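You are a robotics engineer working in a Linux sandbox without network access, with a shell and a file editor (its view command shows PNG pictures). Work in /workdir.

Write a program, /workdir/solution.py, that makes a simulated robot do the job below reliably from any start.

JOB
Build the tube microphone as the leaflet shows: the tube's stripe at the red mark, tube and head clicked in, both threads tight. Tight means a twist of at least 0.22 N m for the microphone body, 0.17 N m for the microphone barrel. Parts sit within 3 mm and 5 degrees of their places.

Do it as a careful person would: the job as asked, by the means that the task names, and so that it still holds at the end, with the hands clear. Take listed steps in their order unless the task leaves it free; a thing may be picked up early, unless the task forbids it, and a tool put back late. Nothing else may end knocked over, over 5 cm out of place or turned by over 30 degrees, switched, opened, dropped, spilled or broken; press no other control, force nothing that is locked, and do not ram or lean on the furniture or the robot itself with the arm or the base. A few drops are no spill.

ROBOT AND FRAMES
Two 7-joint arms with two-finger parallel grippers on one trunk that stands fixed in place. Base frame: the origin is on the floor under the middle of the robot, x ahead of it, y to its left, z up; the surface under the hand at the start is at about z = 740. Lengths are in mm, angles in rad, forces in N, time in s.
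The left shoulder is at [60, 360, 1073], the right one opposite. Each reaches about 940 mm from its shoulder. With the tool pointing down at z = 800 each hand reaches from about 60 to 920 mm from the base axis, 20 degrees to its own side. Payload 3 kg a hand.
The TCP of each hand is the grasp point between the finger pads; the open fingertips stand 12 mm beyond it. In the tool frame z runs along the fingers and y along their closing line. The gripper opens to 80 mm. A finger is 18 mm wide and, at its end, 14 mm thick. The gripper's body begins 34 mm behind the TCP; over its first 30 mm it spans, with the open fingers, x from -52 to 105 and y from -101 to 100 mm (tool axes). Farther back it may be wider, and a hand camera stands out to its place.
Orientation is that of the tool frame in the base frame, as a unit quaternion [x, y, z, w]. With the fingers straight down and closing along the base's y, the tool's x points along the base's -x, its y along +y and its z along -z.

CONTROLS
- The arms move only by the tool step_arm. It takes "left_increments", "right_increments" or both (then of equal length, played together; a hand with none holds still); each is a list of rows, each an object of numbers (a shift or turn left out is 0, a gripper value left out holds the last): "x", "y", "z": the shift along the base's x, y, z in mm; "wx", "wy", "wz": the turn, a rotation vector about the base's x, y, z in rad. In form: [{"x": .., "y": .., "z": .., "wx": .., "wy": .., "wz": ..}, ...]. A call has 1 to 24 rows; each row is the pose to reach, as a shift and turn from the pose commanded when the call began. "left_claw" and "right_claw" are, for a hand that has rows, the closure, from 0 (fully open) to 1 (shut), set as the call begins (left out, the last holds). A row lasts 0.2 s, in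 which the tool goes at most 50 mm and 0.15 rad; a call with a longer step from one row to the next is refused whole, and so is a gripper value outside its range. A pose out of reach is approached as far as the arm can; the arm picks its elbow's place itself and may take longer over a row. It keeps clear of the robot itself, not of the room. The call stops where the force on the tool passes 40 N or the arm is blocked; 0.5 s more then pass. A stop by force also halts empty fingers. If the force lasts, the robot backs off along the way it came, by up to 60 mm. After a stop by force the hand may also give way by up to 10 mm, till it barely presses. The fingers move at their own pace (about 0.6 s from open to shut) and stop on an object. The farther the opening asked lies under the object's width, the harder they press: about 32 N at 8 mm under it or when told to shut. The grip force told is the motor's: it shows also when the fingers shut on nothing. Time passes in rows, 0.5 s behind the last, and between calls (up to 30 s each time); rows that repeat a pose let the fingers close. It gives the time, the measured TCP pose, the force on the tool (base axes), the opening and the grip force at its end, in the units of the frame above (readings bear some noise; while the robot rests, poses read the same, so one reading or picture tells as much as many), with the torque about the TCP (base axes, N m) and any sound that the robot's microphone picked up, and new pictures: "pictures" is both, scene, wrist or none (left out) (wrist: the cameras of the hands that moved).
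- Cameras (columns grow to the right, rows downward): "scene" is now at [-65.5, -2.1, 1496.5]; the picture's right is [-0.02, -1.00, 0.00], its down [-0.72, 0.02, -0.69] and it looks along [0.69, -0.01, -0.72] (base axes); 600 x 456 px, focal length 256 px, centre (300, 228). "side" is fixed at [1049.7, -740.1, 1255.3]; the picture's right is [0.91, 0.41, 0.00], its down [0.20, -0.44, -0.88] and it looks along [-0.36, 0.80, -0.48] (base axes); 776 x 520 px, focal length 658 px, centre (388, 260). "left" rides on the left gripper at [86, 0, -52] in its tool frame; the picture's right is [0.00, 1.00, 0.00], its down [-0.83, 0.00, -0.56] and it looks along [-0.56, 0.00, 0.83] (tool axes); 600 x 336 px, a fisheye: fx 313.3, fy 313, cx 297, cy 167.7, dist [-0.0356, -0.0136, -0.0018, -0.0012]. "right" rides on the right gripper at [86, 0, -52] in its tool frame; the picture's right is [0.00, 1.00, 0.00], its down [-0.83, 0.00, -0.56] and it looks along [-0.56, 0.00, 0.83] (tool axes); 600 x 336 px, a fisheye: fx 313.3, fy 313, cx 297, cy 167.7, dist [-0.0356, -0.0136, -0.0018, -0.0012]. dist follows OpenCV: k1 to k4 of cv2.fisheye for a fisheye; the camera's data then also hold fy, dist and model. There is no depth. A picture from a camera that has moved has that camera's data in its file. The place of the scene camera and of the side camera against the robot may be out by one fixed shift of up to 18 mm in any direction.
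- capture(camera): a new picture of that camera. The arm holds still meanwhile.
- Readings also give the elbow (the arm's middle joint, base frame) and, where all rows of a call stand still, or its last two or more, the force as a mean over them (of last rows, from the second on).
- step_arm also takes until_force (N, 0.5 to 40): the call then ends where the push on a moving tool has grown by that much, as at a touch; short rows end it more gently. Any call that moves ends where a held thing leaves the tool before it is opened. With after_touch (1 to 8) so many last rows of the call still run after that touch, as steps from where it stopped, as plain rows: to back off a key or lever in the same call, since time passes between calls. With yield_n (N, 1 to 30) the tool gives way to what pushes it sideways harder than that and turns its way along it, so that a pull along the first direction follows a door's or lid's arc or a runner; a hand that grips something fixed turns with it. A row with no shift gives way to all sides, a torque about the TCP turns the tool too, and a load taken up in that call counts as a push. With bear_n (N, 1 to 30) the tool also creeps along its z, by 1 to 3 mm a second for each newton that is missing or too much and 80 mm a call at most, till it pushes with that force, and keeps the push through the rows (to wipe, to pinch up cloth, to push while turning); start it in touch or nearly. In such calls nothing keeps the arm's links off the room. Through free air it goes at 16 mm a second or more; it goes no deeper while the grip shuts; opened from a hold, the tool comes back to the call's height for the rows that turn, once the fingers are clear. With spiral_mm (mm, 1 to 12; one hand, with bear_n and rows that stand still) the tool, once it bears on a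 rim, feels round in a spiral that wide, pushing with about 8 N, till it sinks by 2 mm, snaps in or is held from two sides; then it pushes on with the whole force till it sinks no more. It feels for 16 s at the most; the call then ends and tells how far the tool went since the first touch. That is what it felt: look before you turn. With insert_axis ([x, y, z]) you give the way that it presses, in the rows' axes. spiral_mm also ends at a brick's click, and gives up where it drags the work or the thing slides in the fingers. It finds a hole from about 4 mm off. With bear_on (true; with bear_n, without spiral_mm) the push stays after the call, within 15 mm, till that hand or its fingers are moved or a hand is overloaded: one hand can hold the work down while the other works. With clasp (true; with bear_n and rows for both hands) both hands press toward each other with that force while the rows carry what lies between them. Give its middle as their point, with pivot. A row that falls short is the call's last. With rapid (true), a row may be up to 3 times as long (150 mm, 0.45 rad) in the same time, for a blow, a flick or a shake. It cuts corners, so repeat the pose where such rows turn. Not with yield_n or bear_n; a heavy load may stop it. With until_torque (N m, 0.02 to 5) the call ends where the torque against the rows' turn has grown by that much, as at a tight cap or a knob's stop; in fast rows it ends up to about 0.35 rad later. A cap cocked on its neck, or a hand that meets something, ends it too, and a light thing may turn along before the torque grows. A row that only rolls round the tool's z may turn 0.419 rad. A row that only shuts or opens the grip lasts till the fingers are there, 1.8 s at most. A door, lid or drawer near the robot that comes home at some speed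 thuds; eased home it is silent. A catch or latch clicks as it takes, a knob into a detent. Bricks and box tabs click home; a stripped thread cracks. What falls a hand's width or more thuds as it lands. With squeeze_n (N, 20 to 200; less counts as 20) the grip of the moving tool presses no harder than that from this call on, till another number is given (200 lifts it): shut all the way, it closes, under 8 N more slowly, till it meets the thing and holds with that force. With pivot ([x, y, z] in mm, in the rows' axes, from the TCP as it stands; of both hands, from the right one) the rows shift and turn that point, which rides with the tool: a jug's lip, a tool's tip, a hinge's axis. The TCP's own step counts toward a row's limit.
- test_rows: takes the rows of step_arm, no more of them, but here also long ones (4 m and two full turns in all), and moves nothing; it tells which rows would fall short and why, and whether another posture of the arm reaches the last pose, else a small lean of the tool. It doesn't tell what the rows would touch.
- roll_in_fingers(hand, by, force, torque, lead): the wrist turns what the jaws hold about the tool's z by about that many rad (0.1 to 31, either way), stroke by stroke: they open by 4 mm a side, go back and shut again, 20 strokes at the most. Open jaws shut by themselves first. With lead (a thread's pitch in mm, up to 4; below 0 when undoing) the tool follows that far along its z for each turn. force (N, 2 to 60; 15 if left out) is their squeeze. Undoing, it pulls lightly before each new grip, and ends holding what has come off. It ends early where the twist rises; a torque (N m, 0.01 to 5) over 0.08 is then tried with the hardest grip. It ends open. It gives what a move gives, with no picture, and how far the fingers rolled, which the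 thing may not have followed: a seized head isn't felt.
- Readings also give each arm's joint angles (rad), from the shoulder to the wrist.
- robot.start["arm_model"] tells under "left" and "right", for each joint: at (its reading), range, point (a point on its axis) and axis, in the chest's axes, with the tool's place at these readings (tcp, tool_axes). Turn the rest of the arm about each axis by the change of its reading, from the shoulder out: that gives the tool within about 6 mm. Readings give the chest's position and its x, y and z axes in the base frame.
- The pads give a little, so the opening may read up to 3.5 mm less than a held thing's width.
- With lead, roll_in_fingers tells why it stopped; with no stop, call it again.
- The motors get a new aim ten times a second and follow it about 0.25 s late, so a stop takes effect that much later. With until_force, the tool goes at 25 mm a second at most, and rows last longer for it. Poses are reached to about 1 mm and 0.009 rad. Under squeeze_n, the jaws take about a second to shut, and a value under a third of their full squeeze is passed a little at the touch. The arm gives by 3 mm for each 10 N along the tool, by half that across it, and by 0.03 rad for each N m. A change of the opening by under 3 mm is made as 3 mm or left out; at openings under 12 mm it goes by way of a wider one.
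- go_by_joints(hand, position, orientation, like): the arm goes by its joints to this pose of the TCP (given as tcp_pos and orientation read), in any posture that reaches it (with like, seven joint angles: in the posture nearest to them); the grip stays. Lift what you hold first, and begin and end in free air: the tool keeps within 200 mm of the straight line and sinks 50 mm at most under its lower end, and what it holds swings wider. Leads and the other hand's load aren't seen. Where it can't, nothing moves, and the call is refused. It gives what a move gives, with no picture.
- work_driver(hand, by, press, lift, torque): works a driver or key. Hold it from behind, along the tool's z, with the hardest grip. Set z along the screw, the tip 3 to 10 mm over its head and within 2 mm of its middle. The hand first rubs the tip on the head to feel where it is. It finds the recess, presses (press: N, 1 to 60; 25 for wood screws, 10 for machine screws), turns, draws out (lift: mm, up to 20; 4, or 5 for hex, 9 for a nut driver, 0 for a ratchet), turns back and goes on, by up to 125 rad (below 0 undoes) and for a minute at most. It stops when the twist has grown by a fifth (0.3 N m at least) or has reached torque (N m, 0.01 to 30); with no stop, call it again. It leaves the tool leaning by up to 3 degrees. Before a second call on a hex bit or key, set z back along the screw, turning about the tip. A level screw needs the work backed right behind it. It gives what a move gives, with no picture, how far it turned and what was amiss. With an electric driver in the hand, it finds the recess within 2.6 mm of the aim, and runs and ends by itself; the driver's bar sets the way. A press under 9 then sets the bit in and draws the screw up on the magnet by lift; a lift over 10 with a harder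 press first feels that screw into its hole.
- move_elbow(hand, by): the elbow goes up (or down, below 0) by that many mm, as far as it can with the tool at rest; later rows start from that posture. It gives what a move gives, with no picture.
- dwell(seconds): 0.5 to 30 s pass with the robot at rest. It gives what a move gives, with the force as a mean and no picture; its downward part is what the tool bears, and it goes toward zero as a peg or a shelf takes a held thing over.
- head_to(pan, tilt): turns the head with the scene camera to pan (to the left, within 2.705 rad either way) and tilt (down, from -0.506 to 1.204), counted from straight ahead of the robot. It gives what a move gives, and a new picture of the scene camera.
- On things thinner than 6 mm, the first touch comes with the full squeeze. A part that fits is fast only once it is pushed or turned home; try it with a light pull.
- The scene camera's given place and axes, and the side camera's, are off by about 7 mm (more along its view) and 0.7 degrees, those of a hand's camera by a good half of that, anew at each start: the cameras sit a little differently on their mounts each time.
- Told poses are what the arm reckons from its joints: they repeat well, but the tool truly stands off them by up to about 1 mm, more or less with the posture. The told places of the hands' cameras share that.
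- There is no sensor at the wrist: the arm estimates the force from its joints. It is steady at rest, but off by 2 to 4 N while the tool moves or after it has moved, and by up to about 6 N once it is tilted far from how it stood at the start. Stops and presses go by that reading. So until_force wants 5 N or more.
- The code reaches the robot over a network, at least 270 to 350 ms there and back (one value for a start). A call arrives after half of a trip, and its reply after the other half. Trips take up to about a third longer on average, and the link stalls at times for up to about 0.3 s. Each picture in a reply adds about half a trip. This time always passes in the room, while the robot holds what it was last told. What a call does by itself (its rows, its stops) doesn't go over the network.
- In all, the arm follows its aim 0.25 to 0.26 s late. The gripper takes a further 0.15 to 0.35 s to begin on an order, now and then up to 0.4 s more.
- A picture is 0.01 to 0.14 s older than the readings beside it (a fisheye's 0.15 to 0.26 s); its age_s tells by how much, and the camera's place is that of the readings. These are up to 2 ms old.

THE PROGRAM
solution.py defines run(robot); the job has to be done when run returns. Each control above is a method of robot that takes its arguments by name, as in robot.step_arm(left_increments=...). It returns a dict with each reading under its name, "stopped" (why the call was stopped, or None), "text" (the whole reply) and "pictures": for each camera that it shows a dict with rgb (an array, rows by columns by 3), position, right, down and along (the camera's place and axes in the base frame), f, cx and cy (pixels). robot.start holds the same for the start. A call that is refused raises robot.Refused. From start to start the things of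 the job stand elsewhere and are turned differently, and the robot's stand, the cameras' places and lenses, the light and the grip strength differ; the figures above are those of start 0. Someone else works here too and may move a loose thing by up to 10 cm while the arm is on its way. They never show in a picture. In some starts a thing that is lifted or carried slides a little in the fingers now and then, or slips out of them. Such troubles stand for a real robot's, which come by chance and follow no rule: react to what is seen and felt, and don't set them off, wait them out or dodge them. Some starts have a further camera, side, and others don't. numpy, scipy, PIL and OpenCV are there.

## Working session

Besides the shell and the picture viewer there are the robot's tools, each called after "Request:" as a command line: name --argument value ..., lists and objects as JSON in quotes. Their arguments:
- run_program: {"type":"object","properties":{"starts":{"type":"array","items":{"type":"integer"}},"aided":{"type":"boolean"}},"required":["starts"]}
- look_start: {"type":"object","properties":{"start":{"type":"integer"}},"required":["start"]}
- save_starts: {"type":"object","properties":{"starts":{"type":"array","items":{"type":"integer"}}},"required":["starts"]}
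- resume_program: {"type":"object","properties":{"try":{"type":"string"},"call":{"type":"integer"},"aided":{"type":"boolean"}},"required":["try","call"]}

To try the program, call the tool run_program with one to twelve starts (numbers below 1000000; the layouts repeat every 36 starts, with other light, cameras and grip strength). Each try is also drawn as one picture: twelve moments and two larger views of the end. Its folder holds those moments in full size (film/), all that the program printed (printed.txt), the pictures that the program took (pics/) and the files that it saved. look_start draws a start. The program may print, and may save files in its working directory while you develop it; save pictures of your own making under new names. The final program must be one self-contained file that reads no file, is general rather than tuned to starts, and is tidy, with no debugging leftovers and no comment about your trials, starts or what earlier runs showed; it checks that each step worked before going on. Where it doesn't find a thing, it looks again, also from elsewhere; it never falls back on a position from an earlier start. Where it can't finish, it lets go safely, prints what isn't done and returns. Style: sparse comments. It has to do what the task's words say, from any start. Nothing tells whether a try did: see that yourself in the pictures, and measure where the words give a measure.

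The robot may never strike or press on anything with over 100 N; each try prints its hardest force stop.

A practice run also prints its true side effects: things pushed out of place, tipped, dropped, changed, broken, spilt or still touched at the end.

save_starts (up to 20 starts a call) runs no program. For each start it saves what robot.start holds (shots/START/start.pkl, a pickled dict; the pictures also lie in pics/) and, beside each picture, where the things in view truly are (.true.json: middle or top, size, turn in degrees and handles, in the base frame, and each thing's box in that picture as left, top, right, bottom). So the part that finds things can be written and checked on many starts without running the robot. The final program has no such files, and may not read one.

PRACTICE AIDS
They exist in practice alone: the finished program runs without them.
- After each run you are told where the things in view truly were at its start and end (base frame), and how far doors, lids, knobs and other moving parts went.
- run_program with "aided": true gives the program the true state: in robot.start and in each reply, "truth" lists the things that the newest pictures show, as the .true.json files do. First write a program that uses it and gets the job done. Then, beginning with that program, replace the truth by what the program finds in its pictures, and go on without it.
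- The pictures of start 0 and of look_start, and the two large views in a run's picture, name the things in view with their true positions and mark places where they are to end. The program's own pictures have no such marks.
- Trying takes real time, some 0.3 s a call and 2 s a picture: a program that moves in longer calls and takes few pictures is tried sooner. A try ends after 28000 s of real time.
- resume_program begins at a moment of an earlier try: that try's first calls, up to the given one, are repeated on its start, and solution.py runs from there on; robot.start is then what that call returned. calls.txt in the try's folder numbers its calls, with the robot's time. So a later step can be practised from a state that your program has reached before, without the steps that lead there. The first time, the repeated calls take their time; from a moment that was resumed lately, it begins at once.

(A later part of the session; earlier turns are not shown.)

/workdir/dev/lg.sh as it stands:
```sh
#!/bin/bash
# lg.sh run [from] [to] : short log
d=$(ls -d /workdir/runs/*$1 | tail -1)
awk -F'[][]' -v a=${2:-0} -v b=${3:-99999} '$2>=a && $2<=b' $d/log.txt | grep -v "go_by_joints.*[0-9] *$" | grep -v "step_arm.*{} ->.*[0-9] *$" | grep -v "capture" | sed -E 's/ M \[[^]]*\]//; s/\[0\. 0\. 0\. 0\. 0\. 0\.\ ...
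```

```bash
cd /workdir/dev; W=200 ./lg.sh start110 125 137 | grep -v choose; W=200 ./lg.sh start110 206 220 | grep -v choose;  W=200 ./lg.sh start110 237 248 | grep -v choose; python3 sv.py r110 c3 s0.9 129 131 133 213 215 217 241 243 245
```

```text
[125] t270 step_arm right {'right_claw': 0.5} -> [ 581. -285. 760.] F [-0.8 1.1 0. ] w 51.8 39.3 
[129] fit body <genexpr> 0.72 at [ 572.45 -138.63 815.9 ] moved [ 1.21 -0.04 -1.51] [ 0. 0. -0.]
[129] fit body <genexpr> 0.70 at [ 572.44 -138.58 815.27] moved [ 1.17 -0.02 -0.88] [ 0. 0.85 -0. ]
[129] fit group sight_work 0.67 at [ 572.74 -106.03 740.12] moved [ 0.58 0.99 -0.27] [ 0. 0. -0.33]
[131] fit body <genexpr> 0.76 at [ 573.81 -135.74 796.17] moved [ 0.2 -0.02 -0.16] [ 0. 0. -0.]
[131] fit body <genexpr> 0.75 at [ 573.84 -135.63 795.49] moved [ 0.1 -0.02 0.52] [0. 0.82 0. ]
[131] fit group sight_work 0.72 at [ 572.57 -105.43 740.46] moved [-0.17 0.6 0.34] [-0. -0. 0.23]
[133] fit body <genexpr> 0.75 at [ 573.82 -135.86 789.87] moved [ 0.02 -0.01 -0.02] [ 0. 0. -0.]
[133] fit body <genexpr> 0.77 at [ 573.83 -135.71 789.18] moved [-0.13 0.01 0.67] [0. 0.81 0. ]
[133] fit group sight_work 0.74 at [ 572.59 -105.62 740.5 ] moved [ 0.02 -0.19 0.04] [-0. -0. -0.04]
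[135] t284 step_arm right [ 0. 0. -18. 0. 0. 0.] {'until_force': 7} -> [ 574.2 -134. 805.1] F [-3.3 -0.3 0.5] w 51.8 39.1 stopped in row 3 (right hand): felt; 
[135] height right body 13.6
[136] t289 step_arm right {'bear_n': 10, 'spiral_mm': 3, 'insert_axis': [0, 0, -1]} -> [ 573.1 -137.2 799.1] F [-2.2 0.1 0.6] w 51.8 39.3 the right tool went since the first touch: [-1.1, -3.7, -5.9] 
[136] height right body 7.6
[137] t342 roll_in_fingers right {'by': 15.71, 'force': 15, 'torque': 0.35, 'lead': 1.5} -> [ 572.8 -137.2 795.5] F [-1.9 0.8 -0.2] w 65.5 0.1 fingers rolled: 15.708 strokes: 6
[213] fit tube <genexpr> 0.65 at [ 573.26 -137.74 865.83] moved [ 0.07 -0.06 -0.65] [ 0. -0. -0.]
[213] fit tube <genexpr> 0.80 at [ 572.59 -138.3 866.73] moved [ 0.93 -0.07 -1.55] [0. 3.58 0. ]
[213] fit group sight_work 0.74 at [ 571.88 -107.93 740.69] moved [-0.61 -0.4 0.25] [-0. 0. 0.01]
[215] fit tube <genexpr> 0.76 at [ 572.05 -139.15 847.23] moved [ 0.01 -0.04 0.03] [ 0. 0. -0.]
[215] fit tube <genexpr> 0.78 at [ 571.99 -139.21 847.23] moved [ 0.09 -0.05 0.02] [ 0. 0.21 -0. ]
[215] fit group sight_work 0.67 at [ 572.07 -107.87 740.75] moved [0.2 0.06 0.06] [-0. 0. -0.1]
[217] fit tube <genexpr> 0.76 at [ 572. -138.23 840.75] moved [-0.03 -0.03 0.02] [ 0. 0. -0.]
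[217] fit tube <genexpr> 0.77 at [ 571.98 -138.25 840.72] moved [ 0.01 -0.04 0.04] [0. 0.15 0. ]
[217] fit group sight_work 0.69 at [ 571.78 -108.31 740.8 ] moved [-0.29 -0.44 0.06] [-0. -0. -0.1]
[219] t522 step_arm right [ 0. 0. -21. 0. 0. 0.] {'until_force': 7} -> [ 571.1 -139.5 869.6] F [-3. 0.4 -0.4] w 25.5 39.0 stopped in row 4 (right hand): felt; 
[219] height right tube 11.8
[220] t540 step_arm right {'bear_n': 10, 'spiral_mm': 3, 'insert_axis': [0, 0, -1]} -> [ 572.6 -136.7 859. ] F [ 3.2 -9.8 5.8] w 25.5 39.2 the right tool went since the first touch: [1.3, 2.2, -0.4]
[220] height right tube 1.2
[220] height right tube 1.2
[237] t568 step_arm left {'left_claw': 0.56} -> [819. 36.3 755.3] F [ 0.2 -2.4 -0.2] w 34.5 3.8 stopped in row 2 (left hand): the held thing left the tool; 
[241] fit ring <genexpr> 0.67 at [ 573.43 -138.74 912.34] moved [-0.95 0.01 -0.22] [-0. -0. 0.]
[241] fit ring <genexpr> 0.68 at [ 574.14 -139.58 911.99] moved [-1.9 0.01 0.43] [-0. -0.28 -0. ]
[241] fit group sight_work 0.57 at [ 571.42 -106.44 740.8 ] moved [-0.72 1.81 -0.11] [0. 0. 0.47]
[243] fit ring <genexpr> 0.70 at [ 572.5 -136.33 893.51] moved [-0.46 0.02 0.42] [-0. -0. 0.]
[243] fit ring <genexpr> 0.48 at [ 573.25 -137.21 892.88] moved [-1.39 0.01 1.37] [-0. 0.37 -0. ]
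[243] fit group sight_work 0.65 at [ 571.36 -106.96 740.73] moved [-0.06 -0.51 -0.06] [-0. 0. -0.01]
[245] fit ring <genexpr> 0.67 at [ 572. -137.62 886.48] moved [-0.27 0.02 0.14] [-0. -0. 0.]
[245] fit ring <genexpr> 0.66 at [ 572.44 -138.15 886.26] moved [-0.86 0. 0.54] [-0. -0.22 -0. ]
[245] fit group sight_work 0.66 at [ 571.53 -107.06 740.63] moved [ 0.17 -0.1 -0.1 ] [ 0. 0. -0.03]
[247] t583 step_arm left [ 0. 0. -49. 0. 0. 0.] {'until_force': 7} -> [ 571.9 -137.5 878.2] F [ 1.4 -4.6 1.1] w 38.0 11.0 stopped in row 10 (left hand): felt; 
[247] height left ring 23.4
[248] t591 step_arm left {'bear_n': 10, 'spiral_mm': 3, 'insert_axis': [0, 0, -1]} -> [ 573.2 -138.2 846.3] F [-0.5 -5. -1.6] w 37.5 9.8 the left tool went since the first touch: [1.3, -0.9, -31.4] st
[248] height left ring -8.5
```

View /tmp/a.png

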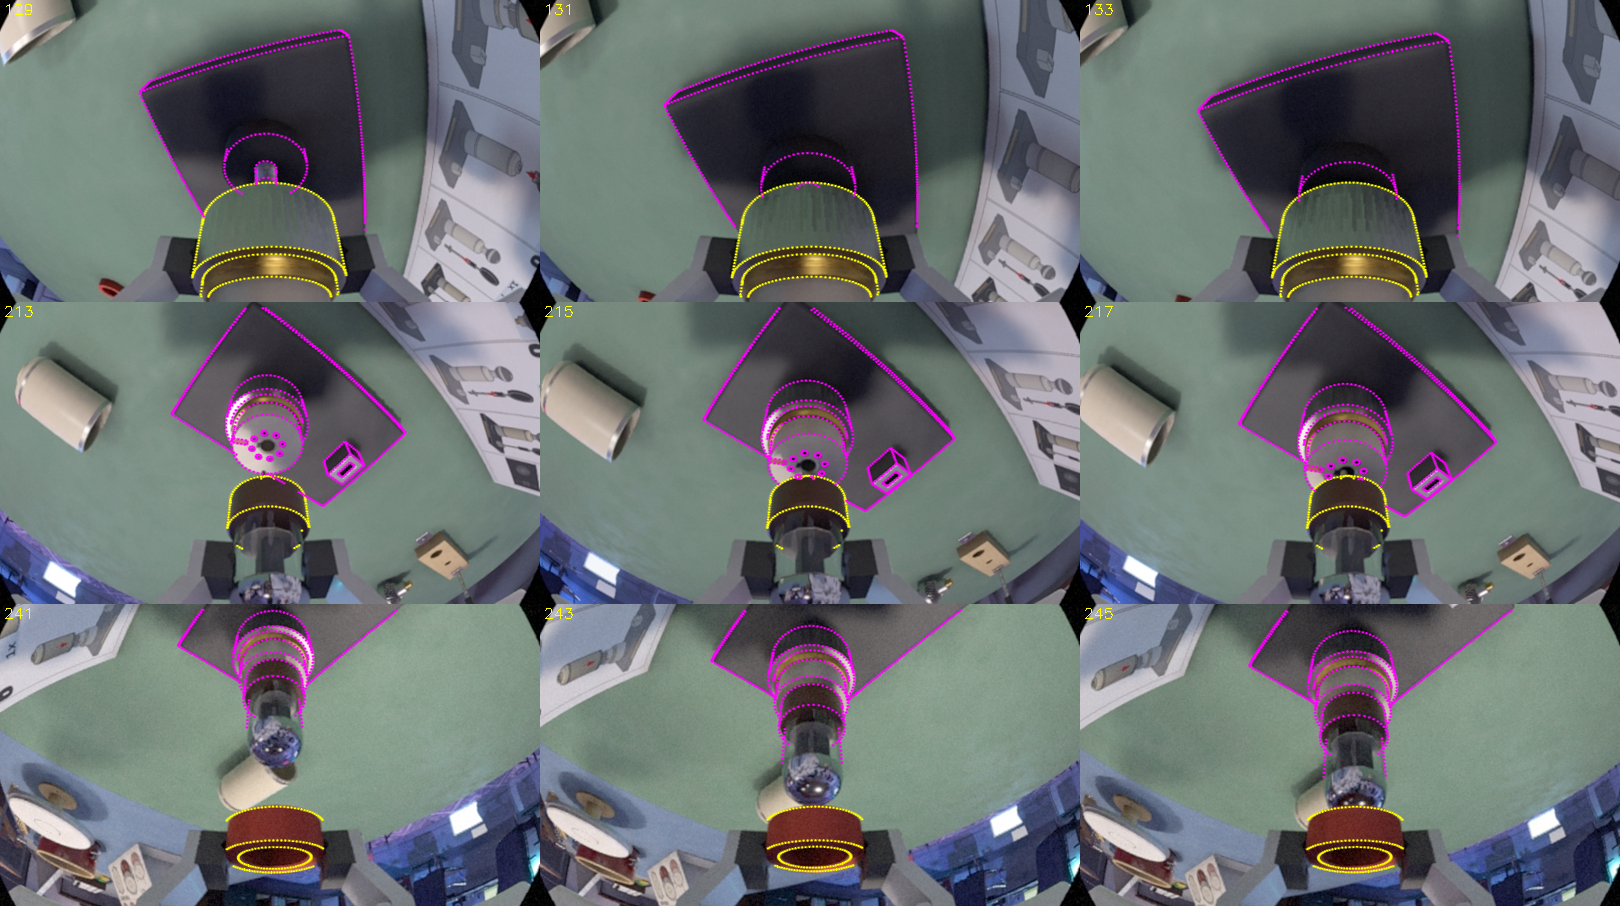

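```bash
cd /workdir/dev; for s in 108 109 110 111 112 113; do echo == $s; W=260 ./lg.sh start$s | grep -A1 "until_force': 7\|spiral_mm" | grep -v "^--" | sed -E "s/\{'bear_n[^}]*\}/SPIRAL/; s/stopped in row.*//; s/step_arm//; s/the (right|left) tool went since the first touch//" | paste - - | cut -c1-200 | head -14; done; for s in 108 110 111 113; do W=260 ./lg.sh start$s | grep "tighten\|stands_at [a-z]* [-0-9i]\|stripe"; done
```

```text
== 108
[148] t351  right [ 0. 0. -32. 0. 0. 0.] {'until_force': 7} -> [708.5 -5.6 779.4] F [ 4. 2.4 -2.6] w 42.1 33.2 	[148] height right washer 7.7
[149] t369  right SPIRAL -> [706.5 -7.8 771.3] F [-1.8 4.7 7.8] w 42.1 33.0 : [-1.7, -2.0, -0.2]	[149] height right washer -0.4
[176] t410  right [ 0. 0. -18. 0. 0. 0.] {'until_force': 7} -> [707. -5.9 803.4] F [ 0.1 1. -1.9] w 51.8 32.5 	[176] height right body 10.4
[177] t415  right SPIRAL -> [706.3 -6.3 799.2] F [-0.5 0.5 1. ] w 51.8 32.7 : [-0.9, -0.5, -4.3] 	[177] height right body 6.2
[259] t662  right [ 0. 0. -21. 0. 0. 0.] {'until_force': 7} -> [705.1 -7.8 860.5] F [-1. 0.6 1.8] w 25.5 33.0 	[259] height right tube 1.0
[285] t703  right [ 0. 0. -49. 0. 0. 0.] {'until_force': 7} -> [706.7 -7.5 877.9] F [0. 1.3 2.3] w 37.7 11.6 	[285] height right ring 26.1
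[286] t712  right SPIRAL -> [707.1 -6.5 875. ] F [-1.4 0.2 1.4] w 37.5 11.5 : [0.5, 0.6, -2.5] 	[286] height right ring 23.2
[295] t727  right [ 0. 0. -49. 0. 0. 0.] {'until_force': 7} -> [705.2 -8. 851.2] F [-0.2 1. 0.6] w 37.5 12.1 	[295] height right ring 3.3
[366] t853  left [ 0. 0. -87. 0. 0. 0.] {'until_force': 7} -> [704.2 -8. 878.4] F [-1.3 -2.6 -2.8] w 51.1 33.2 	[366] height left barrel 3.8
[692] t1562  left [ 0. 0. -17. 0. 0. 0.] {'until_force': 7} -> [705.1 -8.3 945.2] F [-0.1 -1.4 -1. ] w 48.1 31.8 	[692] height left head 4.0
[718] t1605  left [ 0. 0. -25. 0. 0. 0.] {'until_force': 7} -> [632.5 -48.8 972.8] F [-1.5 -0.4 -1.9] w 9.9 33.0 	[718] height left shield -2.2
== 109
[77] t170  right [ 0. 0. -32. 0. 0. 0.] {'until_force': 7} -> [654.2 11.9 791.3] F [-0.8 -0.2 1. ] w 40.3 32.7 	[77] height right washer 18.7
[78] t188  right SPIRAL -> [650.4 15.6 791.3] F [ 2.1 -6.7 9.4] w 40.3 32.6 : [-3.7, 3.4, -0.2]	[78] height right washer 18.7
[88] t201  right [ 0. 0. -32. 0. 0. 0.] {'until_force': 7} -> [654.2 12.7 790.9] F [-0.1 -0.3 0.2] w 40.3 33.0 	[88] height right washer 18.2
[89] t218  right SPIRAL -> [649.8 14.4 791.2] F [ 1.6 -3.2 9.7] w 40.3 33.0 : [-4.4, 1.5, 0.2]	[89] height right washer 18.5
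[99] t232  right [ 0. 0. -32. 0. 0. 0.] {'until_force': 7} -> [654.7 12.8 791.1] F [ 0.1 -1. 0.1] w 40.3 32.9 	[99] height right washer 17.8
[100] t241  right SPIRAL -> [648.9 18.8 791.3] F [-3.1 -2.6 9. ] w 40.3 33.1 : [-5.5, 6.0, 0.2]	[100] height right washer 18.1
[110] t254  right [ 0. 0. -32. 0. 0. 0.] {'until_force': 7} -> [655.1 12.7 790.8] F [ 0.6 -0.7 2.7] w 40.3 32.8 	[110] height right washer 17.9
[111] t271  right SPIRAL -> [653. 17.1 790.7] F [-5.9 -0.9 9.6] w 40.3 32.5 : [-1.9, 4.4, 0.1]	[111] height right washer 17.8
[121] t284  right [ 0. 0. -32. 0. 0. 0.] {'until_force': 7} -> [654.7 13.3 791.1] F [0. 0.1 1.9] w 40.3 33.0 	[121] height right washer 18.3
[122] t293  right SPIRAL -> [652.3 21.1 791.2] F [-5.5 -1.2 7.4] w 40.3 32.7 : [-2.7, 7.7, 0.1]	[122] height right washer 18.4
[132] t306  right [ 0. 0. -32. 0. 0. 0.] {'until_force': 7} -> [654.8 12.1 791. ] F [0.1 0. 0.6] w 40.3 32.8 	[132] height right washer 17.9
[133] t324  right SPIRAL -> [654.1 16.6 790.9] F [-3.8 -3.7 7.5] w 40.3 32.6 : [-0.9, 4.1, 0.0] 	[133] height right washer 17.8
== 110
[54] t120  right [ 0. 0. -32. 0. 0. 0.] {'until_force': 7} -> [ 572.3 -137.3 772.3] F [-2.8 -1.7 3.7] w 40.5 36.6 	[54] height right washer -0.4
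[135] t284  right [ 0. 0. -18. 0. 0. 0.] {'until_force': 7} -> [ 574.2 -134. 805.1] F [-3.3 -0.3 0.5] w 51.8 39.1 	[135] height right body 13.6
[136] t289  right SPIRAL -> [ 573.1 -137.2 799.1] F [-2.2 0.1 0.6] w 51.8 39.3 : [-1.1, -3.7, -5.9] 	[136] height right body 7.6
[219] t522  right [ 0. 0. -21. 0. 0. 0.] {'until_force': 7} -> [ 571.1 -139.5 869.6] F [-3. 0.4 -0.4] w 25.5 39.0 	[219] height right tube 11.8
[220] t540  right SPIRAL -> [ 572.6 -136.7 859. ] F [ 3.2 -9.8 5.8] w 25.5 39.2 : [1.3, 2.2, -0.4]	[220] height right tube 1.2
[247] t583  left [ 0. 0. -49. 0. 0. 0.] {'until_force': 7} -> [ 571.9 -137.5 878.2] F [ 1.4 -4.6 1.1] w 38.0 11.0 	[247] height left ring 23.4
[248] t591  left SPIRAL -> [ 573.2 -138.2 846.3] F [-0.5 -5. -1.6] w 37.5 9.8 : [1.3, -0.9, -31.4] 	[248] height left ring -8.5
[300] t690  left [ 0. 0. -87. 0. 0. 0.] {'until_force': 7} -> [ 572.2 -138. 879.3] F [ 0. -1.6 -1.9] w 51.0 38.6 	[300] height left barrel 4.6
[408] t959  left [ 0. 0. -17. 0. 0. 0.] {'until_force': 7} -> [ 571.4 -137.5 948.1] F [ 0.8 0.1 -3. ] w 47.8 36.4 	[408] height left head 7.3
[433] t1000  left [ 0. 0. -25. 0. 0. 0.] {'until_force': 7} -> [568.2 -56.2 973.2] F [-0.2 -3.1 1.3] w 10.0 38.9 	[433] height left shield -3.1
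== 111
[136] t346  right [ 0. 0. -32. 0. 0. 0.] {'until_force': 7} -> [ 650.8 -120.4 771.8] F [ 2.7 -1.2 3.8] w 40.4 35.0 	[136] height right washer -0.3
[161] t383  right [ 0. 0. -18. 0. 0. 0.] {'until_force': 7} -> [ 651.1 -120.5 798.9] F [ 1.8 -0.9 -3.5] w 52.0 36.1 	[161] height right body 6.6
[245] t630  left [ 0. 0. -21. 0. 0. 0.] {'until_force': 7} -> [ 650.7 -123. 860.4] F [ 0.6 1.2 -0.3] w 25.6 35.9 	[245] height left tube 3.5
[270] t670  left [ 0. 0. -49. 0. 0. 0.] {'until_force': 7} -> [ 647.2 -122.9 875.9] F [ 2.3 1.4 -0.3] w 37.6 13.1 	[270] height left ring 25.3
[271] t676  left SPIRAL -> [ 648.5 -123.1 850.5] F [0.1 1.5 1.3] w 37.4 11.8 : [1.0, -0.1, -25.3] 	[271] height left ring -0.1
[320] t766  right [ 0. 0. -87. 0. 0. 0.] {'until_force': 7} -> [ 650. -123.3 880.8] F [ 0.2 0.1 -1.3] w 51.0 36.2 	[320] height right barrel 6.2
[387] t953  right [ 0. 0. -17. 0. 0. 0.] {'until_force': 7} -> [ 649.5 -123.6 947.3] F [ 0.1 0.8 -2.6] w 49.0 36.1 	[387] height right head 7.2
[428] t1018  left [ 0. 0. -25. 0. 0. 0.] {'until_force': 7} -> [ 566.8 -118.2 972.8] F [1.5 1. 1.6] w 10.0 36.1 	[428] height left shield -0.6
== 112
[202] t475  left [ 0. 0. -32. 0. 0. 0.] {'until_force': 7} -> [706.6 -27.2 771.7] F [ 2.3 -1.9 3.9] w 41.2 30.8 	[202] height left washer 0.2
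== 113
[49] t112  right [ 0. 0. -32. 0. 0. 0.] {'until_force': 7} -> [ 488.1 -152.2 772.3] F [ 1.6 -0.6 0.1] w 41.4 41.3 	[49] height right washer -0.5
[74] t151  right [ 0. 0. -18. 0. 0. 0.] {'until_force': 7} -> [ 489. -150.1 804.1] F [ 0.9 -0.7 -0.9] w 51.7 40.8 	[74] height right body 12.2
[75] t155  right SPIRAL -> [ 487.7 -151. 798.9] F [ 0.8 -1.4 -0.2] w 51.7 41.2 : [-1.4, -1.3, -5.2] 	[75] height right body 7.0
[160] t395  left [ 0. 0. -21. 0. 0. 0.] {'until_force': 7} -> [ 487.9 -152.3 860. ] F [-0.1 1.4 0.9] w 25.5 40.8 	[160] height left tube 1.0
[190] t444  right [ 0. 0. -49. 0. 0. 0.] {'until_force': 7} -> [ 486.8 -152.2 876.1] F [ 1.3 -1.9 -0.3] w 38.1 16.2 	[190] height right ring 26.1
[191] t450  right SPIRAL -> [ 487. -152.9 875.7] F [ 0.6 -0.9 0.1] w 37.8 15.9 : [0.1, -0.7, -0.4] heard: pop 	[191] height right ring 25.7
[200] t465  right [ 0. 0. -49. 0. 0. 0.] {'until_force': 7} -> [ 489.3 -153. 850.2] F [ 0.5 -1.5 -0.3] w 37.8 16.3 	[200] height right ring 1.9
[251] t558  left [ 0. 0. -87. 0. 0. 0.] {'until_force': 7} -> [ 487.6 -151.5 878.6] F [ 0.3 0.4 -1.6] w 51.0 40.8 	[251] height left barrel 4.1
[382] t885  right [ 0. 0. -17. 0. 0. 0.] {'until_force': 7} -> [ 487. -153.1 947.3] F [-0.1 -1.5 -0.8] w 48.8 41.4 	[382] height right head 6.7
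[407] t927  right [ 0. 0. -25. 0. 0. 0.] {'until_force': 7} -> [529.5 -81.6 972.7] F [ 0.2 -2.1 2.5] w 9.9 41.4 	[407] height right shield -0.9
[153] stands_at washer -3.5 TRUE washer [706.0, -8.0, 766.0] yaw 1.0 tilt 0 z [759.0, 773.0]
[189] tighten right True [-0.05, -0.04, -0.09, -0.08, -0.13, 0.48, 0.44]
[191] stands_at body -1.1 TRUE body [705.0, -7.0, 797.0] yaw -49.0 tilt 0 z [773.0, 821.0]
[245] stripe 191.7 1.03 [(47, 1.35), (80, 1.36), (117, 1.33), (154, 1.16), (192, 1.22), (191, 0.95), (272, 1.07), (313, 1.2), (352, 1.3)]
[263] stands_at tube 0.4 TRUE tube [705.0, -7.0, 843.0] yaw -50.0 tilt 0 z [807.0, 879.0]
[299] stands_at ring 3.7 TRUE ring [705.0, -8.0, 845.0] yaw 56.0 tilt 0 z [839.0, 851.0]
[301] stands_at ring 3.0 TRUE ring [705.0, -8.0, 845.0] yaw 56.0 tilt 0 z [839.0, 851.0]
[316] stands_at ring 1.7 TRUE ring [705.0, -7.0, 845.0] yaw 56.0 tilt 0 z [839.0, 851.0]
[380] tighten left True [-0.06, -0.04, 0.01, 0.0, -0.09, 0.18, 0.27, 0.42, 0.58]
[382] stands_at barrel 1.5 TRUE barrel [705.0, -7.0, 851.0] yaw -90.0 tilt 0 z [799.0, 903.0]
[403] stands_at head inf TRUE head [530.0, 222.0, 760.0] yaw -156.0 tilt 67 z [718.0, 802.0]
[449] stands_at head inf TRUE head [530.0, 221.0, 760.0] yaw -157.0 tilt 67 z [718.0, 802.0]
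[496] stands_at head inf TRUE head [530.0, 221.0, 760.0] yaw -158.0 tilt 67 z [718.0, 802.0]
[543] stands_at head inf TRUE head [530.0, 221.0, 760.0] yaw -158.0 tilt 67 z [718.0, 802.0]
[590] stands_at head inf TRUE head [530.0, 220.0, 760.0] yaw -158.0 tilt 67 z [718.0, 802.0]
[696] stands_at head -0.9 TRUE head [705.0, -7.0, 928.0] yaw -112.0 tilt 0 z [892.0, 963.0]
[722] stands_at shield -2.1 TRUE shield [633.0, -47.0, 871.0] yaw 30.0 tilt 0 z [761.0, 981.0]
[58] stands_at washer inf TRUE washer [573.0, -137.0, 766.0] yaw 138.0 tilt 0 z [759.0, 773.0]
[61] stands_at washer inf TRUE washer [573.0, -137.0, 766.0] yaw 138.0 tilt 0 z [759.0, 773.0]
[94] stands_at washer -0.3 TRUE washer [573.0, -137.0, 766.0] yaw 138.0 tilt 0 z [759.0, 773.0]
[109] stands_at washer -1.7 TRUE washer [574.0, -137.0, 766.0] yaw 137.0 tilt 0 z [759.0, 773.0]
[152] tighten right True [-0.22, -0.17, -0.11, -0.09, -0.05, 0.13, 0.32, 0.2, 0.26, 0.42, 0.55]
[154] stands_at body -0.6 TRUE body [573.0, -138.0, 797.0] yaw 27.0 tilt 0 z [773.0, 821.0]
[205] stripe 77.9 1.06 [(79, 1.01), (77, 1.24), (128, 0.94), (164, 1.08), (205, 1.09), (245, 1.13), (343, 0.28), (325, 1.17), (6, 0.97)]
[224] stands_at tube 2.3 TRUE tube [572.0, -138.0, 843.0] yaw 27.0 tilt 0 z [807.0, 879.0]
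[252] stands_at ring -1.5 TRUE ring [573.0, -138.0, 844.0] yaw -77.0 tilt 0 z [838.0, 850.0]
[317] tighten left True [-0.05, -0.05, 0.1, 0.05, -0.05, 0.23, 0.22, 0.23, 0.24, 0.36, 0.56, 0.57]
[319] stands_at barrel 1.0 TRUE barrel [572.0, -138.0, 851.0] yaw -104.0 tilt 0 z [799.0, 903.0]
[341] stands_at head inf TRUE head [719.0, 47.0, 770.0] yaw -24.0 tilt 127 z [724.0, 816.0]
[412] stands_at head -0.8 TRUE head [572.0, -138.0, 928.0] yaw 133.0 tilt 1 z [892.0, 963.0]
[437] stands_at shield -1.5 TRUE shield [570.0, -56.0, 871.0] yaw 92.0 tilt 0 z [761.0, 981.0]
[140] stands_at washer -0.8 TRUE washer [651.0, -122.0, 766.0] yaw 72.0 tilt 0 z [759.0, 773.0]
[183] tighten right True [0.16, 0.13, 0.11, 0.02, -0.12, 0.63, 0.3, 0.28, 0.32, 0.25, 0.52, 0.25, 0.3, 0.68, 0.31, 0.42, 1.04]
[185] stands_at body -0.5 TRUE body [650.0, -124.0, 797.0] yaw 9.0 tilt 0 z [773.0, 821.0]
[233] stripe 77.6 0.78 [(309, 0.8), (311, 0.49), (232, 1.22), (193, 1.22), (154, 1.01), (114, 0.78), (78, 0.9), (79, 1.13), (353, 0.65)]
[249] stands_at tube 0.4 TRUE tube [650.0, -124.0, 843.0] yaw 11.0 tilt 0 z [807.0, 879.0]
[275] stands_at ring 0.3 TRUE ring [650.0, -124.0, 844.0] yaw 11.0 tilt 0 z [838.0, 850.0]
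[334] tighten right True [0.05, 0.01, 0.05, -0.04, -0.1, 0.36, 0.12, 0.45, 0.49]
[336] stands_at barrel 1.7 TRUE barrel [650.0, -124.0, 851.0] yaw 68.0 tilt 0 z [799.0, 903.0]
[391] stands_at head inf TRUE head [651.0, -124.0, 928.0] yaw 37.0 tilt 1 z [892.0, 964.0]
[393] stands_at head -0.1 TRUE head [651.0, -124.0, 928.0] yaw 37.0 tilt 1 z [892.0, 964.0]
[406] stands_at head 0.4 TRUE head [651.0, -124.0, 928.0] yaw 37.0 tilt 1 z [892.0, 964.0]
[432] stands_at shield -0.6 TRUE shield [568.0, -119.0, 871.0] yaw -3.0 tilt 0 z [761.0, 981.0]
[53] stands_at washer -0.8 TRUE washer [488.0, -152.0, 766.0] yaw 160.0 tilt 0 z [759.0, 773.0]
[98] tighten right True [-0.02, -0.04, -0.12, -0.04, -0.09, 0.07, -0.07, -0.22, -0.03, -0.06, 0.06, -0.01, 0.2, 0.12, 0.07, 0.15, 0.2, 0.64]
[100] stands_at body -0.7 TRUE body [487.0, -152.0, 797.0] yaw 167.0 tilt 0 z [773.0, 821.0]
[148] stripe 78.4 0.8 [(303, 1.2), (260, 0.47), (231, 1.06), (194, 0.95), (157, 0.92), (117, 0.92), (78, 1.31), (38, 1.25), (355, 1.31)]
[164] stands_at tube 0.8 TRUE tube [487.0, -152.0, 843.0] yaw 167.0 tilt 0 z [807.0, 879.0]
[204] stands_at ring 1.3 TRUE ring [487.0, -153.0, 844.0] yaw -174.0 tilt 0 z [838.0, 850.0]
[264] tighten left True [-0.2, -0.24, -0.15, -0.18, -0.19, 0.15, 0.27, 0.36]
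[266] stands_at barrel 0.6 TRUE barrel [487.0, -152.0, 851.0] yaw -92.0 tilt 0 z [799.0, 903.0]
[284] stands_at head inf TRUE head [695.0, -442.0, 765.0] yaw 75.0 tilt 90 z [740.0, 790.0]
[386] stands_at head -0.6 TRUE head [487.0, -152.0, 928.0] yaw 66.0 tilt 0 z [892.0, 963.0]
[411] stands_at shield -0.1 TRUE shield [531.0, -83.0, 871.0] yaw -122.0 tilt 0 z [761.0, 981.0]
```

```bash
cd /workdir/dev; W=330 ./lg.sh start113 166 204 | grep -v "choose\|sight_work"; grep "^\[\(17[89]\|18[0-3]\|19[1-3]\)\] t" ../runs/020_start113/log.txt | cut -c1-420; python3 sv.py r113 c3 s2.2 n b180,136,420,336 184 188 194 198 204 r108 279 283 289 293
```

```text
[167] t410 step_arm right {'right_claw': 0.31} -> [ 399.8 -519.7 1129.8] F [ 1.3 -1.1 -0.4] w 55.0 0.1 
[171] spot ring True [ 739.59 -149.31 740. ] hd 0 tilt 0
[174] spot ring True [ 739.05 -149.4 740. ] hd 0 tilt 0
[178] t426 step_arm right [ 0. 0. -25. 0. 0. 0.] {'until_force': 12} -> [ 739.7 -148.4 752.5] F [ 0.8 -1. -0.8] w 55.0 0.1 
[179] t428 step_arm right {'right_claw': 0.56} -> [ 739.7 -148.4 752.7] F [ 1. -1. -0.3] w 35.4 2.4 
[184] fit ring <genexpr> 0.48 at [ 487.29 -152.57 910.24] moved [ 0.04 -0. -0.53] [-0. -0. 0.]
[184] fit ring <genexpr> 0.58 at [ 488.39 -152.58 909.98] moved [-1.05 -0.04 -0.27] [ 0. -1.38 -0. ]
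[186] fit ring <genexpr> 0.39 at [ 487.28 -152.52 891.73] moved [ 0.2 0. -0.11] [ 0. -0. 0.]
[186] fit ring <genexpr> 0.59 at [ 488.69 -152.53 891.31] moved [-1.21 -0.05 0.32] [-0. -1.47 -0. ]
[188] fit ring <genexpr> 0.56 at [ 487.37 -153.15 884.84] moved [ 0.02 0.01 -0.01] [0. 0. 0.]
[188] fit ring <genexpr> 0.38 at [ 489.74 -153.07 882.43] moved [-2.39 -0.01 2.37] [-0. 1.29 -0. ]
[190] t444 step_arm right [ 0. 0. -49. 0. 0. 0.] {'until_force': 7} -> [ 486.8 -152.2 876.1] F [ 1.3 -1.9 -0.3] w 38.1 16.2 stopped in row 9 (right hand): felt; 
[190] height right ring 26.1
[191] t450 step_arm right {'bear_n': 10, 'spiral_mm': 3, 'insert_axis': [0, 0, -1]} -> [ 487. -152.9 875.7] F [ 0.6 -0.9 0.1] w 37.8 15.9 the right tool went since the first touch: [0.1, -0.7, -0.4] heard: pop stopped in row 3 (right hand): it sank and bears again, or is held from two sides; 
[191] height right ring 25.7
[192] t452 step_arm right [-0.75 0.59 36.34 -0.01 0. 0.01] {} -> [ 487. -152. 912.2] F [ 1.6 -0.5 -0.5] w 37.8 15.8 heard: snap
[192] PRINT Trouble with the ring: the ring doesn't go on.
[194] fit ring <genexpr> 0.25 at [ 486.76 -152.89 910.16] moved [ 0.83 -0.01 0.05] [-0. 0. -0.]
[194] fit ring <genexpr> 0.42 at [ 487.68 -152.79 911.82] moved [-0.07 0.07 -1.62] [ 0. -14.38 -0. ]
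[196] fit ring <genexpr> 0.44 at [ 486.78 -152.66 892.88] moved [ 0.7 0.07 -0.26] [0. 0. 0.]
[196] fit ring <genexpr> 0.47 at [ 486.68 -152.61 892.71] moved [ 0.75 0.12 -0.07] [-0. 0.85 0. ]
[198] fit ring <genexpr> 0.40 at [ 486.93 -152.96 884.78] moved [ 0.17 0.03 -0.13] [0. 0. 0.]
[198] fit ring <genexpr> 0.48 at [ 486.56 -152.89 885.09] moved [ 0.61 0.11 -0.34] [ 0. 0.73 -0. ]
[200] t465 step_arm right [ 0. 0. -49. 0. 0. 0.] {'until_force': 7} -> [ 489.3 -153. 850.2] F [ 0.5 -1.5 -0.3] w 37.8 16.3 stopped in row 17 (right hand): felt; 
[200] height right ring 1.9
[200] height right ring 1.9
[201] t466 step_arm right [ 0. 0. -8. 0. 0. 0.] {'until_force': 10} -> [ 489.3 -152.9 850.1] F [ 1.1 -1.1 -0.8] w 37.8 15.9 stopped in row 4 (right hand): felt; 
[202] t468 step_arm right {'right_claw': 0.36} -> [ 489.4 -152.9 850. ] F [ 1.1 -1.1 -0.7] w 50.8 0.0 
[204] fit ring stands_at 0.73 at [ 487.31 -153.03 839.46] moved [ 0.12 -0.3 1.29] [0.11 0.15 0. ]
[204] stands_at ring 1.3 TRUE ring [487.0, -153.0, 844.0] yaw -174.0 tilt 0 z [838.0, 850.0]
[204] DONE ring
[204] CHECKPOINT barrel
[178] t426 step_arm right [  0.   0. -25.   0.   0.   0.] {'until_force': 12} -> [ 739.7 -148.4  752.5] F [ 0.8 -1.  -0.8] M [0.12 0.06 0.15] w 55.0 0.1 
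[179] t428 step_arm right [0. 0. 0. 0. 0. 0.] {'right_claw': 0.56} -> [ 739.7 -148.4  752.7] F [ 1.  -1.  -0.3] M [0.12 0.06 0.15] w 35.4 2.4 
[180] t429 step_arm right [ 0.  0. 25.  0.  0.  0.] {} -> [ 739.2 -148.4  778.1] F [ 0.7 -1.4 -1.1] M [ 0.12  0.15 -0.14] w 35.4 2.3 
[181] t430 go_by_joints right  {} -> [ 739.7 -148.5  827.5] F [ 0.5 -1.6 -1.3] M [0.17 0.02 0.01] w 35.4 2.1 
[182] t432 go_by_joints right  {} -> [ 626.9 -134.9  893.6] F [ 0.9 -0.7  0.4] M [ 0.06  0.1  -0.01] w 35.4 2.3 
[183] t434 go_by_joints right  {} -> [ 486.8 -152.3  922.1] F [ 0.3 -0.9 -0.6] M [ 0.21  0.09 -0.04] w 35.4 2.5 
[191] t450 step_arm right [0. 0. 0. 0. 0. 0.] {'bear_n': 10, 'spiral_mm': 3, 'insert_axis': [0, 0, -1]} -> [ 487.  -152.9  875.7] F [ 0.6 -0.9  0.1] M [0.09 0.14 0.09] w 37.8 15.9  the right tool went since the first touch: [0.1, -0.7, -0.4] heard: pop stopped in row 3 (right hand): it sank and bears again, or is held from two sides; 
[192] t452 step_arm right [-0.75  0.59 36.34 -0.01  0.    0.01] {} -> [ 487.  -152.   912.2] F [ 1.6 -0.5 -0.5] M [ 0.11  0.08 -0.13] w 37.8 15.8  heard: snap
[193] t453 go_by_joints right  {} -> [ 486.7 -152.7  922.6] F [ 0.7 -0.5 -0.9] M [ 0.06  0.01 -0.1 ] w 37.8 15.8 
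```

View /tmp/a.png

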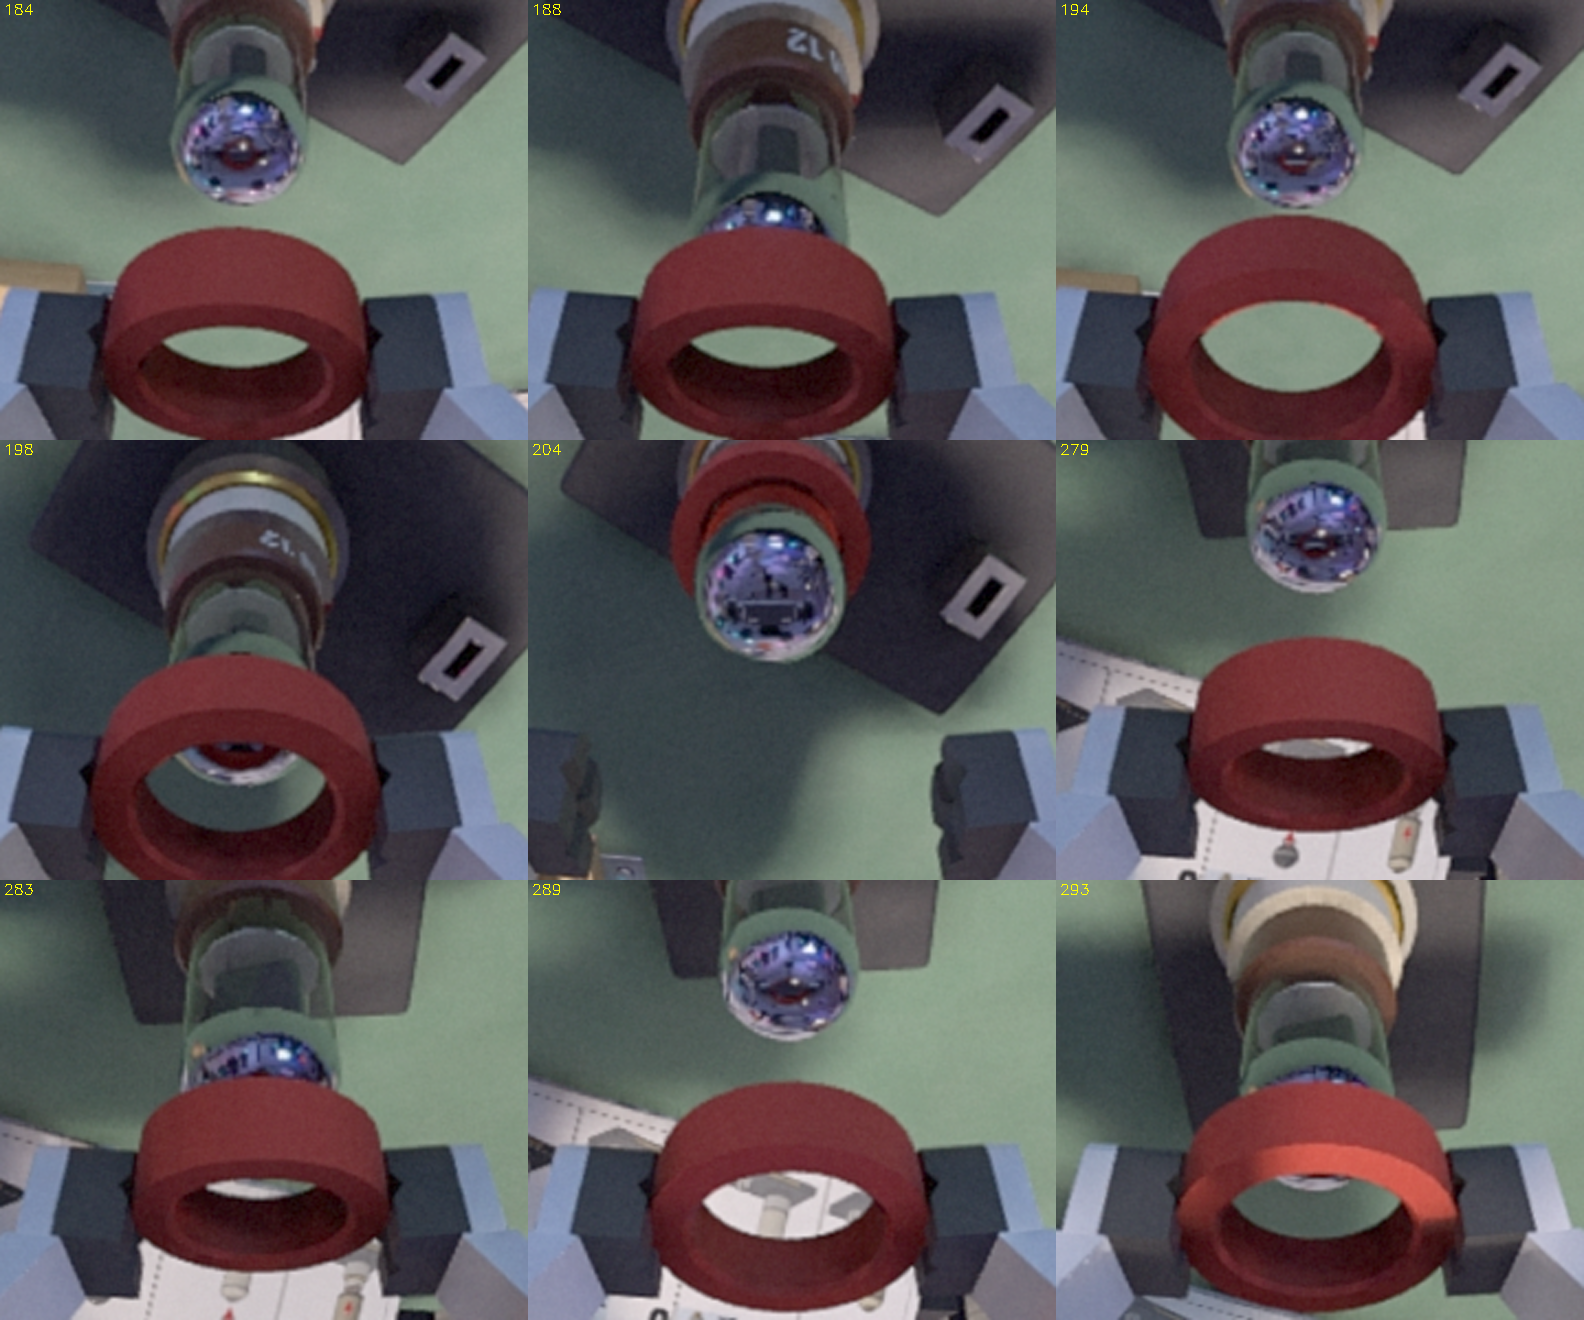

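```bash
cd /workdir/dev; for s in 108 110 111 112 113; do echo == $s; grep "heard" ../runs/020_start$s/log.txt | sed -E 's/ M \[[^]]*\]//; s/ +/ /g' | cut -c1-300; done; ls ../runs/020_start113; grep -l "heard" ../runs/0*/log.txt | head -20; grep -h "heard: pop" ../runs/01*/log.txt | cut -c1-300
```

```text
== 108
[260] t666 step_arm right [ 0. 0. -11.8 0. 0. 0. ] {'until_force': 26} -> [704.7 -8.5 859. ] F [-9.3 -4.3 19.6] w 25.5 33.0 heard: snap
[287] t714 step_arm right [-0.49 -0.79 38.85 0.01 0.01 -0.03] {} -> [707.1 -7.6 913.6] F [-0.5 1.3 -1.8] w 37.5 12.9 heard: pop
[693] t1566 step_arm left [ 0. 0. -14.83 0. 0. 0. ] {'until_force': 26} -> [704.9 -8.2 939.6] F [-2.7 1.3 14.2] w 48.1 31.2 heard: snap
== 110
[221] t544 step_arm right [ 0. 0. -12.01 0. 0. 0. ] {'until_force': 26} -> [ 573.3 -137.2 857.7] F [-1.9 -3.1 0.5] w 25.5 38.8 heard: snap stopped in row 16 (right hand): the force on the tool changed by as much as was asked; 
[409] t965 step_arm left [ 0. 0. -18.06 0. 0. 0. ] {'until_force': 26} -> [ 571.4 -138. 940.1] F [-1.9 2.7 15.8] w 47.8 35.4 heard: snap
== 111
[246] t634 step_arm left [ 0. 0. -14.28 0. 0. 0. ] {'until_force': 26} -> [ 651.8 -122.9 858.9] F [-3.4 7.1 19.9] w 25.6 36.3 heard: snap
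[388] t958 step_arm right [ 0. 0. -18.04 0. 0. 0. ] {'until_force': 26} -> [ 650.5 -123. 939.9] F [-1.3 -0.7 17.7] w 49.0 36.1 heard: snap
== 112
== 113
[161] t398 step_arm left [ 0. 0. -11.76 0. 0. 0. ] {'until_force': 26} -> [ 487.6 -152.2 858.8] F [-1.8 2.5 0.1] w 25.5 40.8 heard: snap stopped in row 13 (left hand): the force on the tool changed by as much as was asked; 
[191] t450 step_arm right [0. 0. 0. 0. 0. 0.] {'bear_n': 10, 'spiral_mm': 3, 'insert_axis': [0, 0, -1]} -> [ 487. -152.9 875.7] F [ 0.6 -0.9 0.1] w 37.8 15.9 the right tool went since the first touch: [0.1, -0.7, -0.4] heard: pop stopped in row 3 (right hand): it sank and bears again, or is held fro
[192] t452 step_arm right [-0.75 0.59 36.34 -0.01 0. 0.01] {} -> [ 487. -152. 912.2] F [ 1.6 -0.5 -0.5] w 37.8 15.8 heard: snap
[383] t890 step_arm right [ 0. 0. -17.55 0. 0. 0. ] {'until_force': 26} -> [ 487.9 -152.1 939.7] F [-6. -1.8 21.4] w 48.8 41.4 heard: snap
calls.txt
cp_100_tube.pkl
cp_164_ring.pkl
cp_204_barrel.pkl
cp_266_head.pkl
cp_26_foot.pkl
cp_26_washer.pkl
cp_386_shield.pkl
cp_53_body.pkl
film
film.png
log.txt
pics
printed.txt
solution.py
views.pkl
../runs/014_start83/log.txt
../runs/015_start83/log.txt
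../runs/020_start108/log.txt
../runs/020_start110/log.txt
../runs/020_start111/log.txt
../runs/020_start113/log.txt
```

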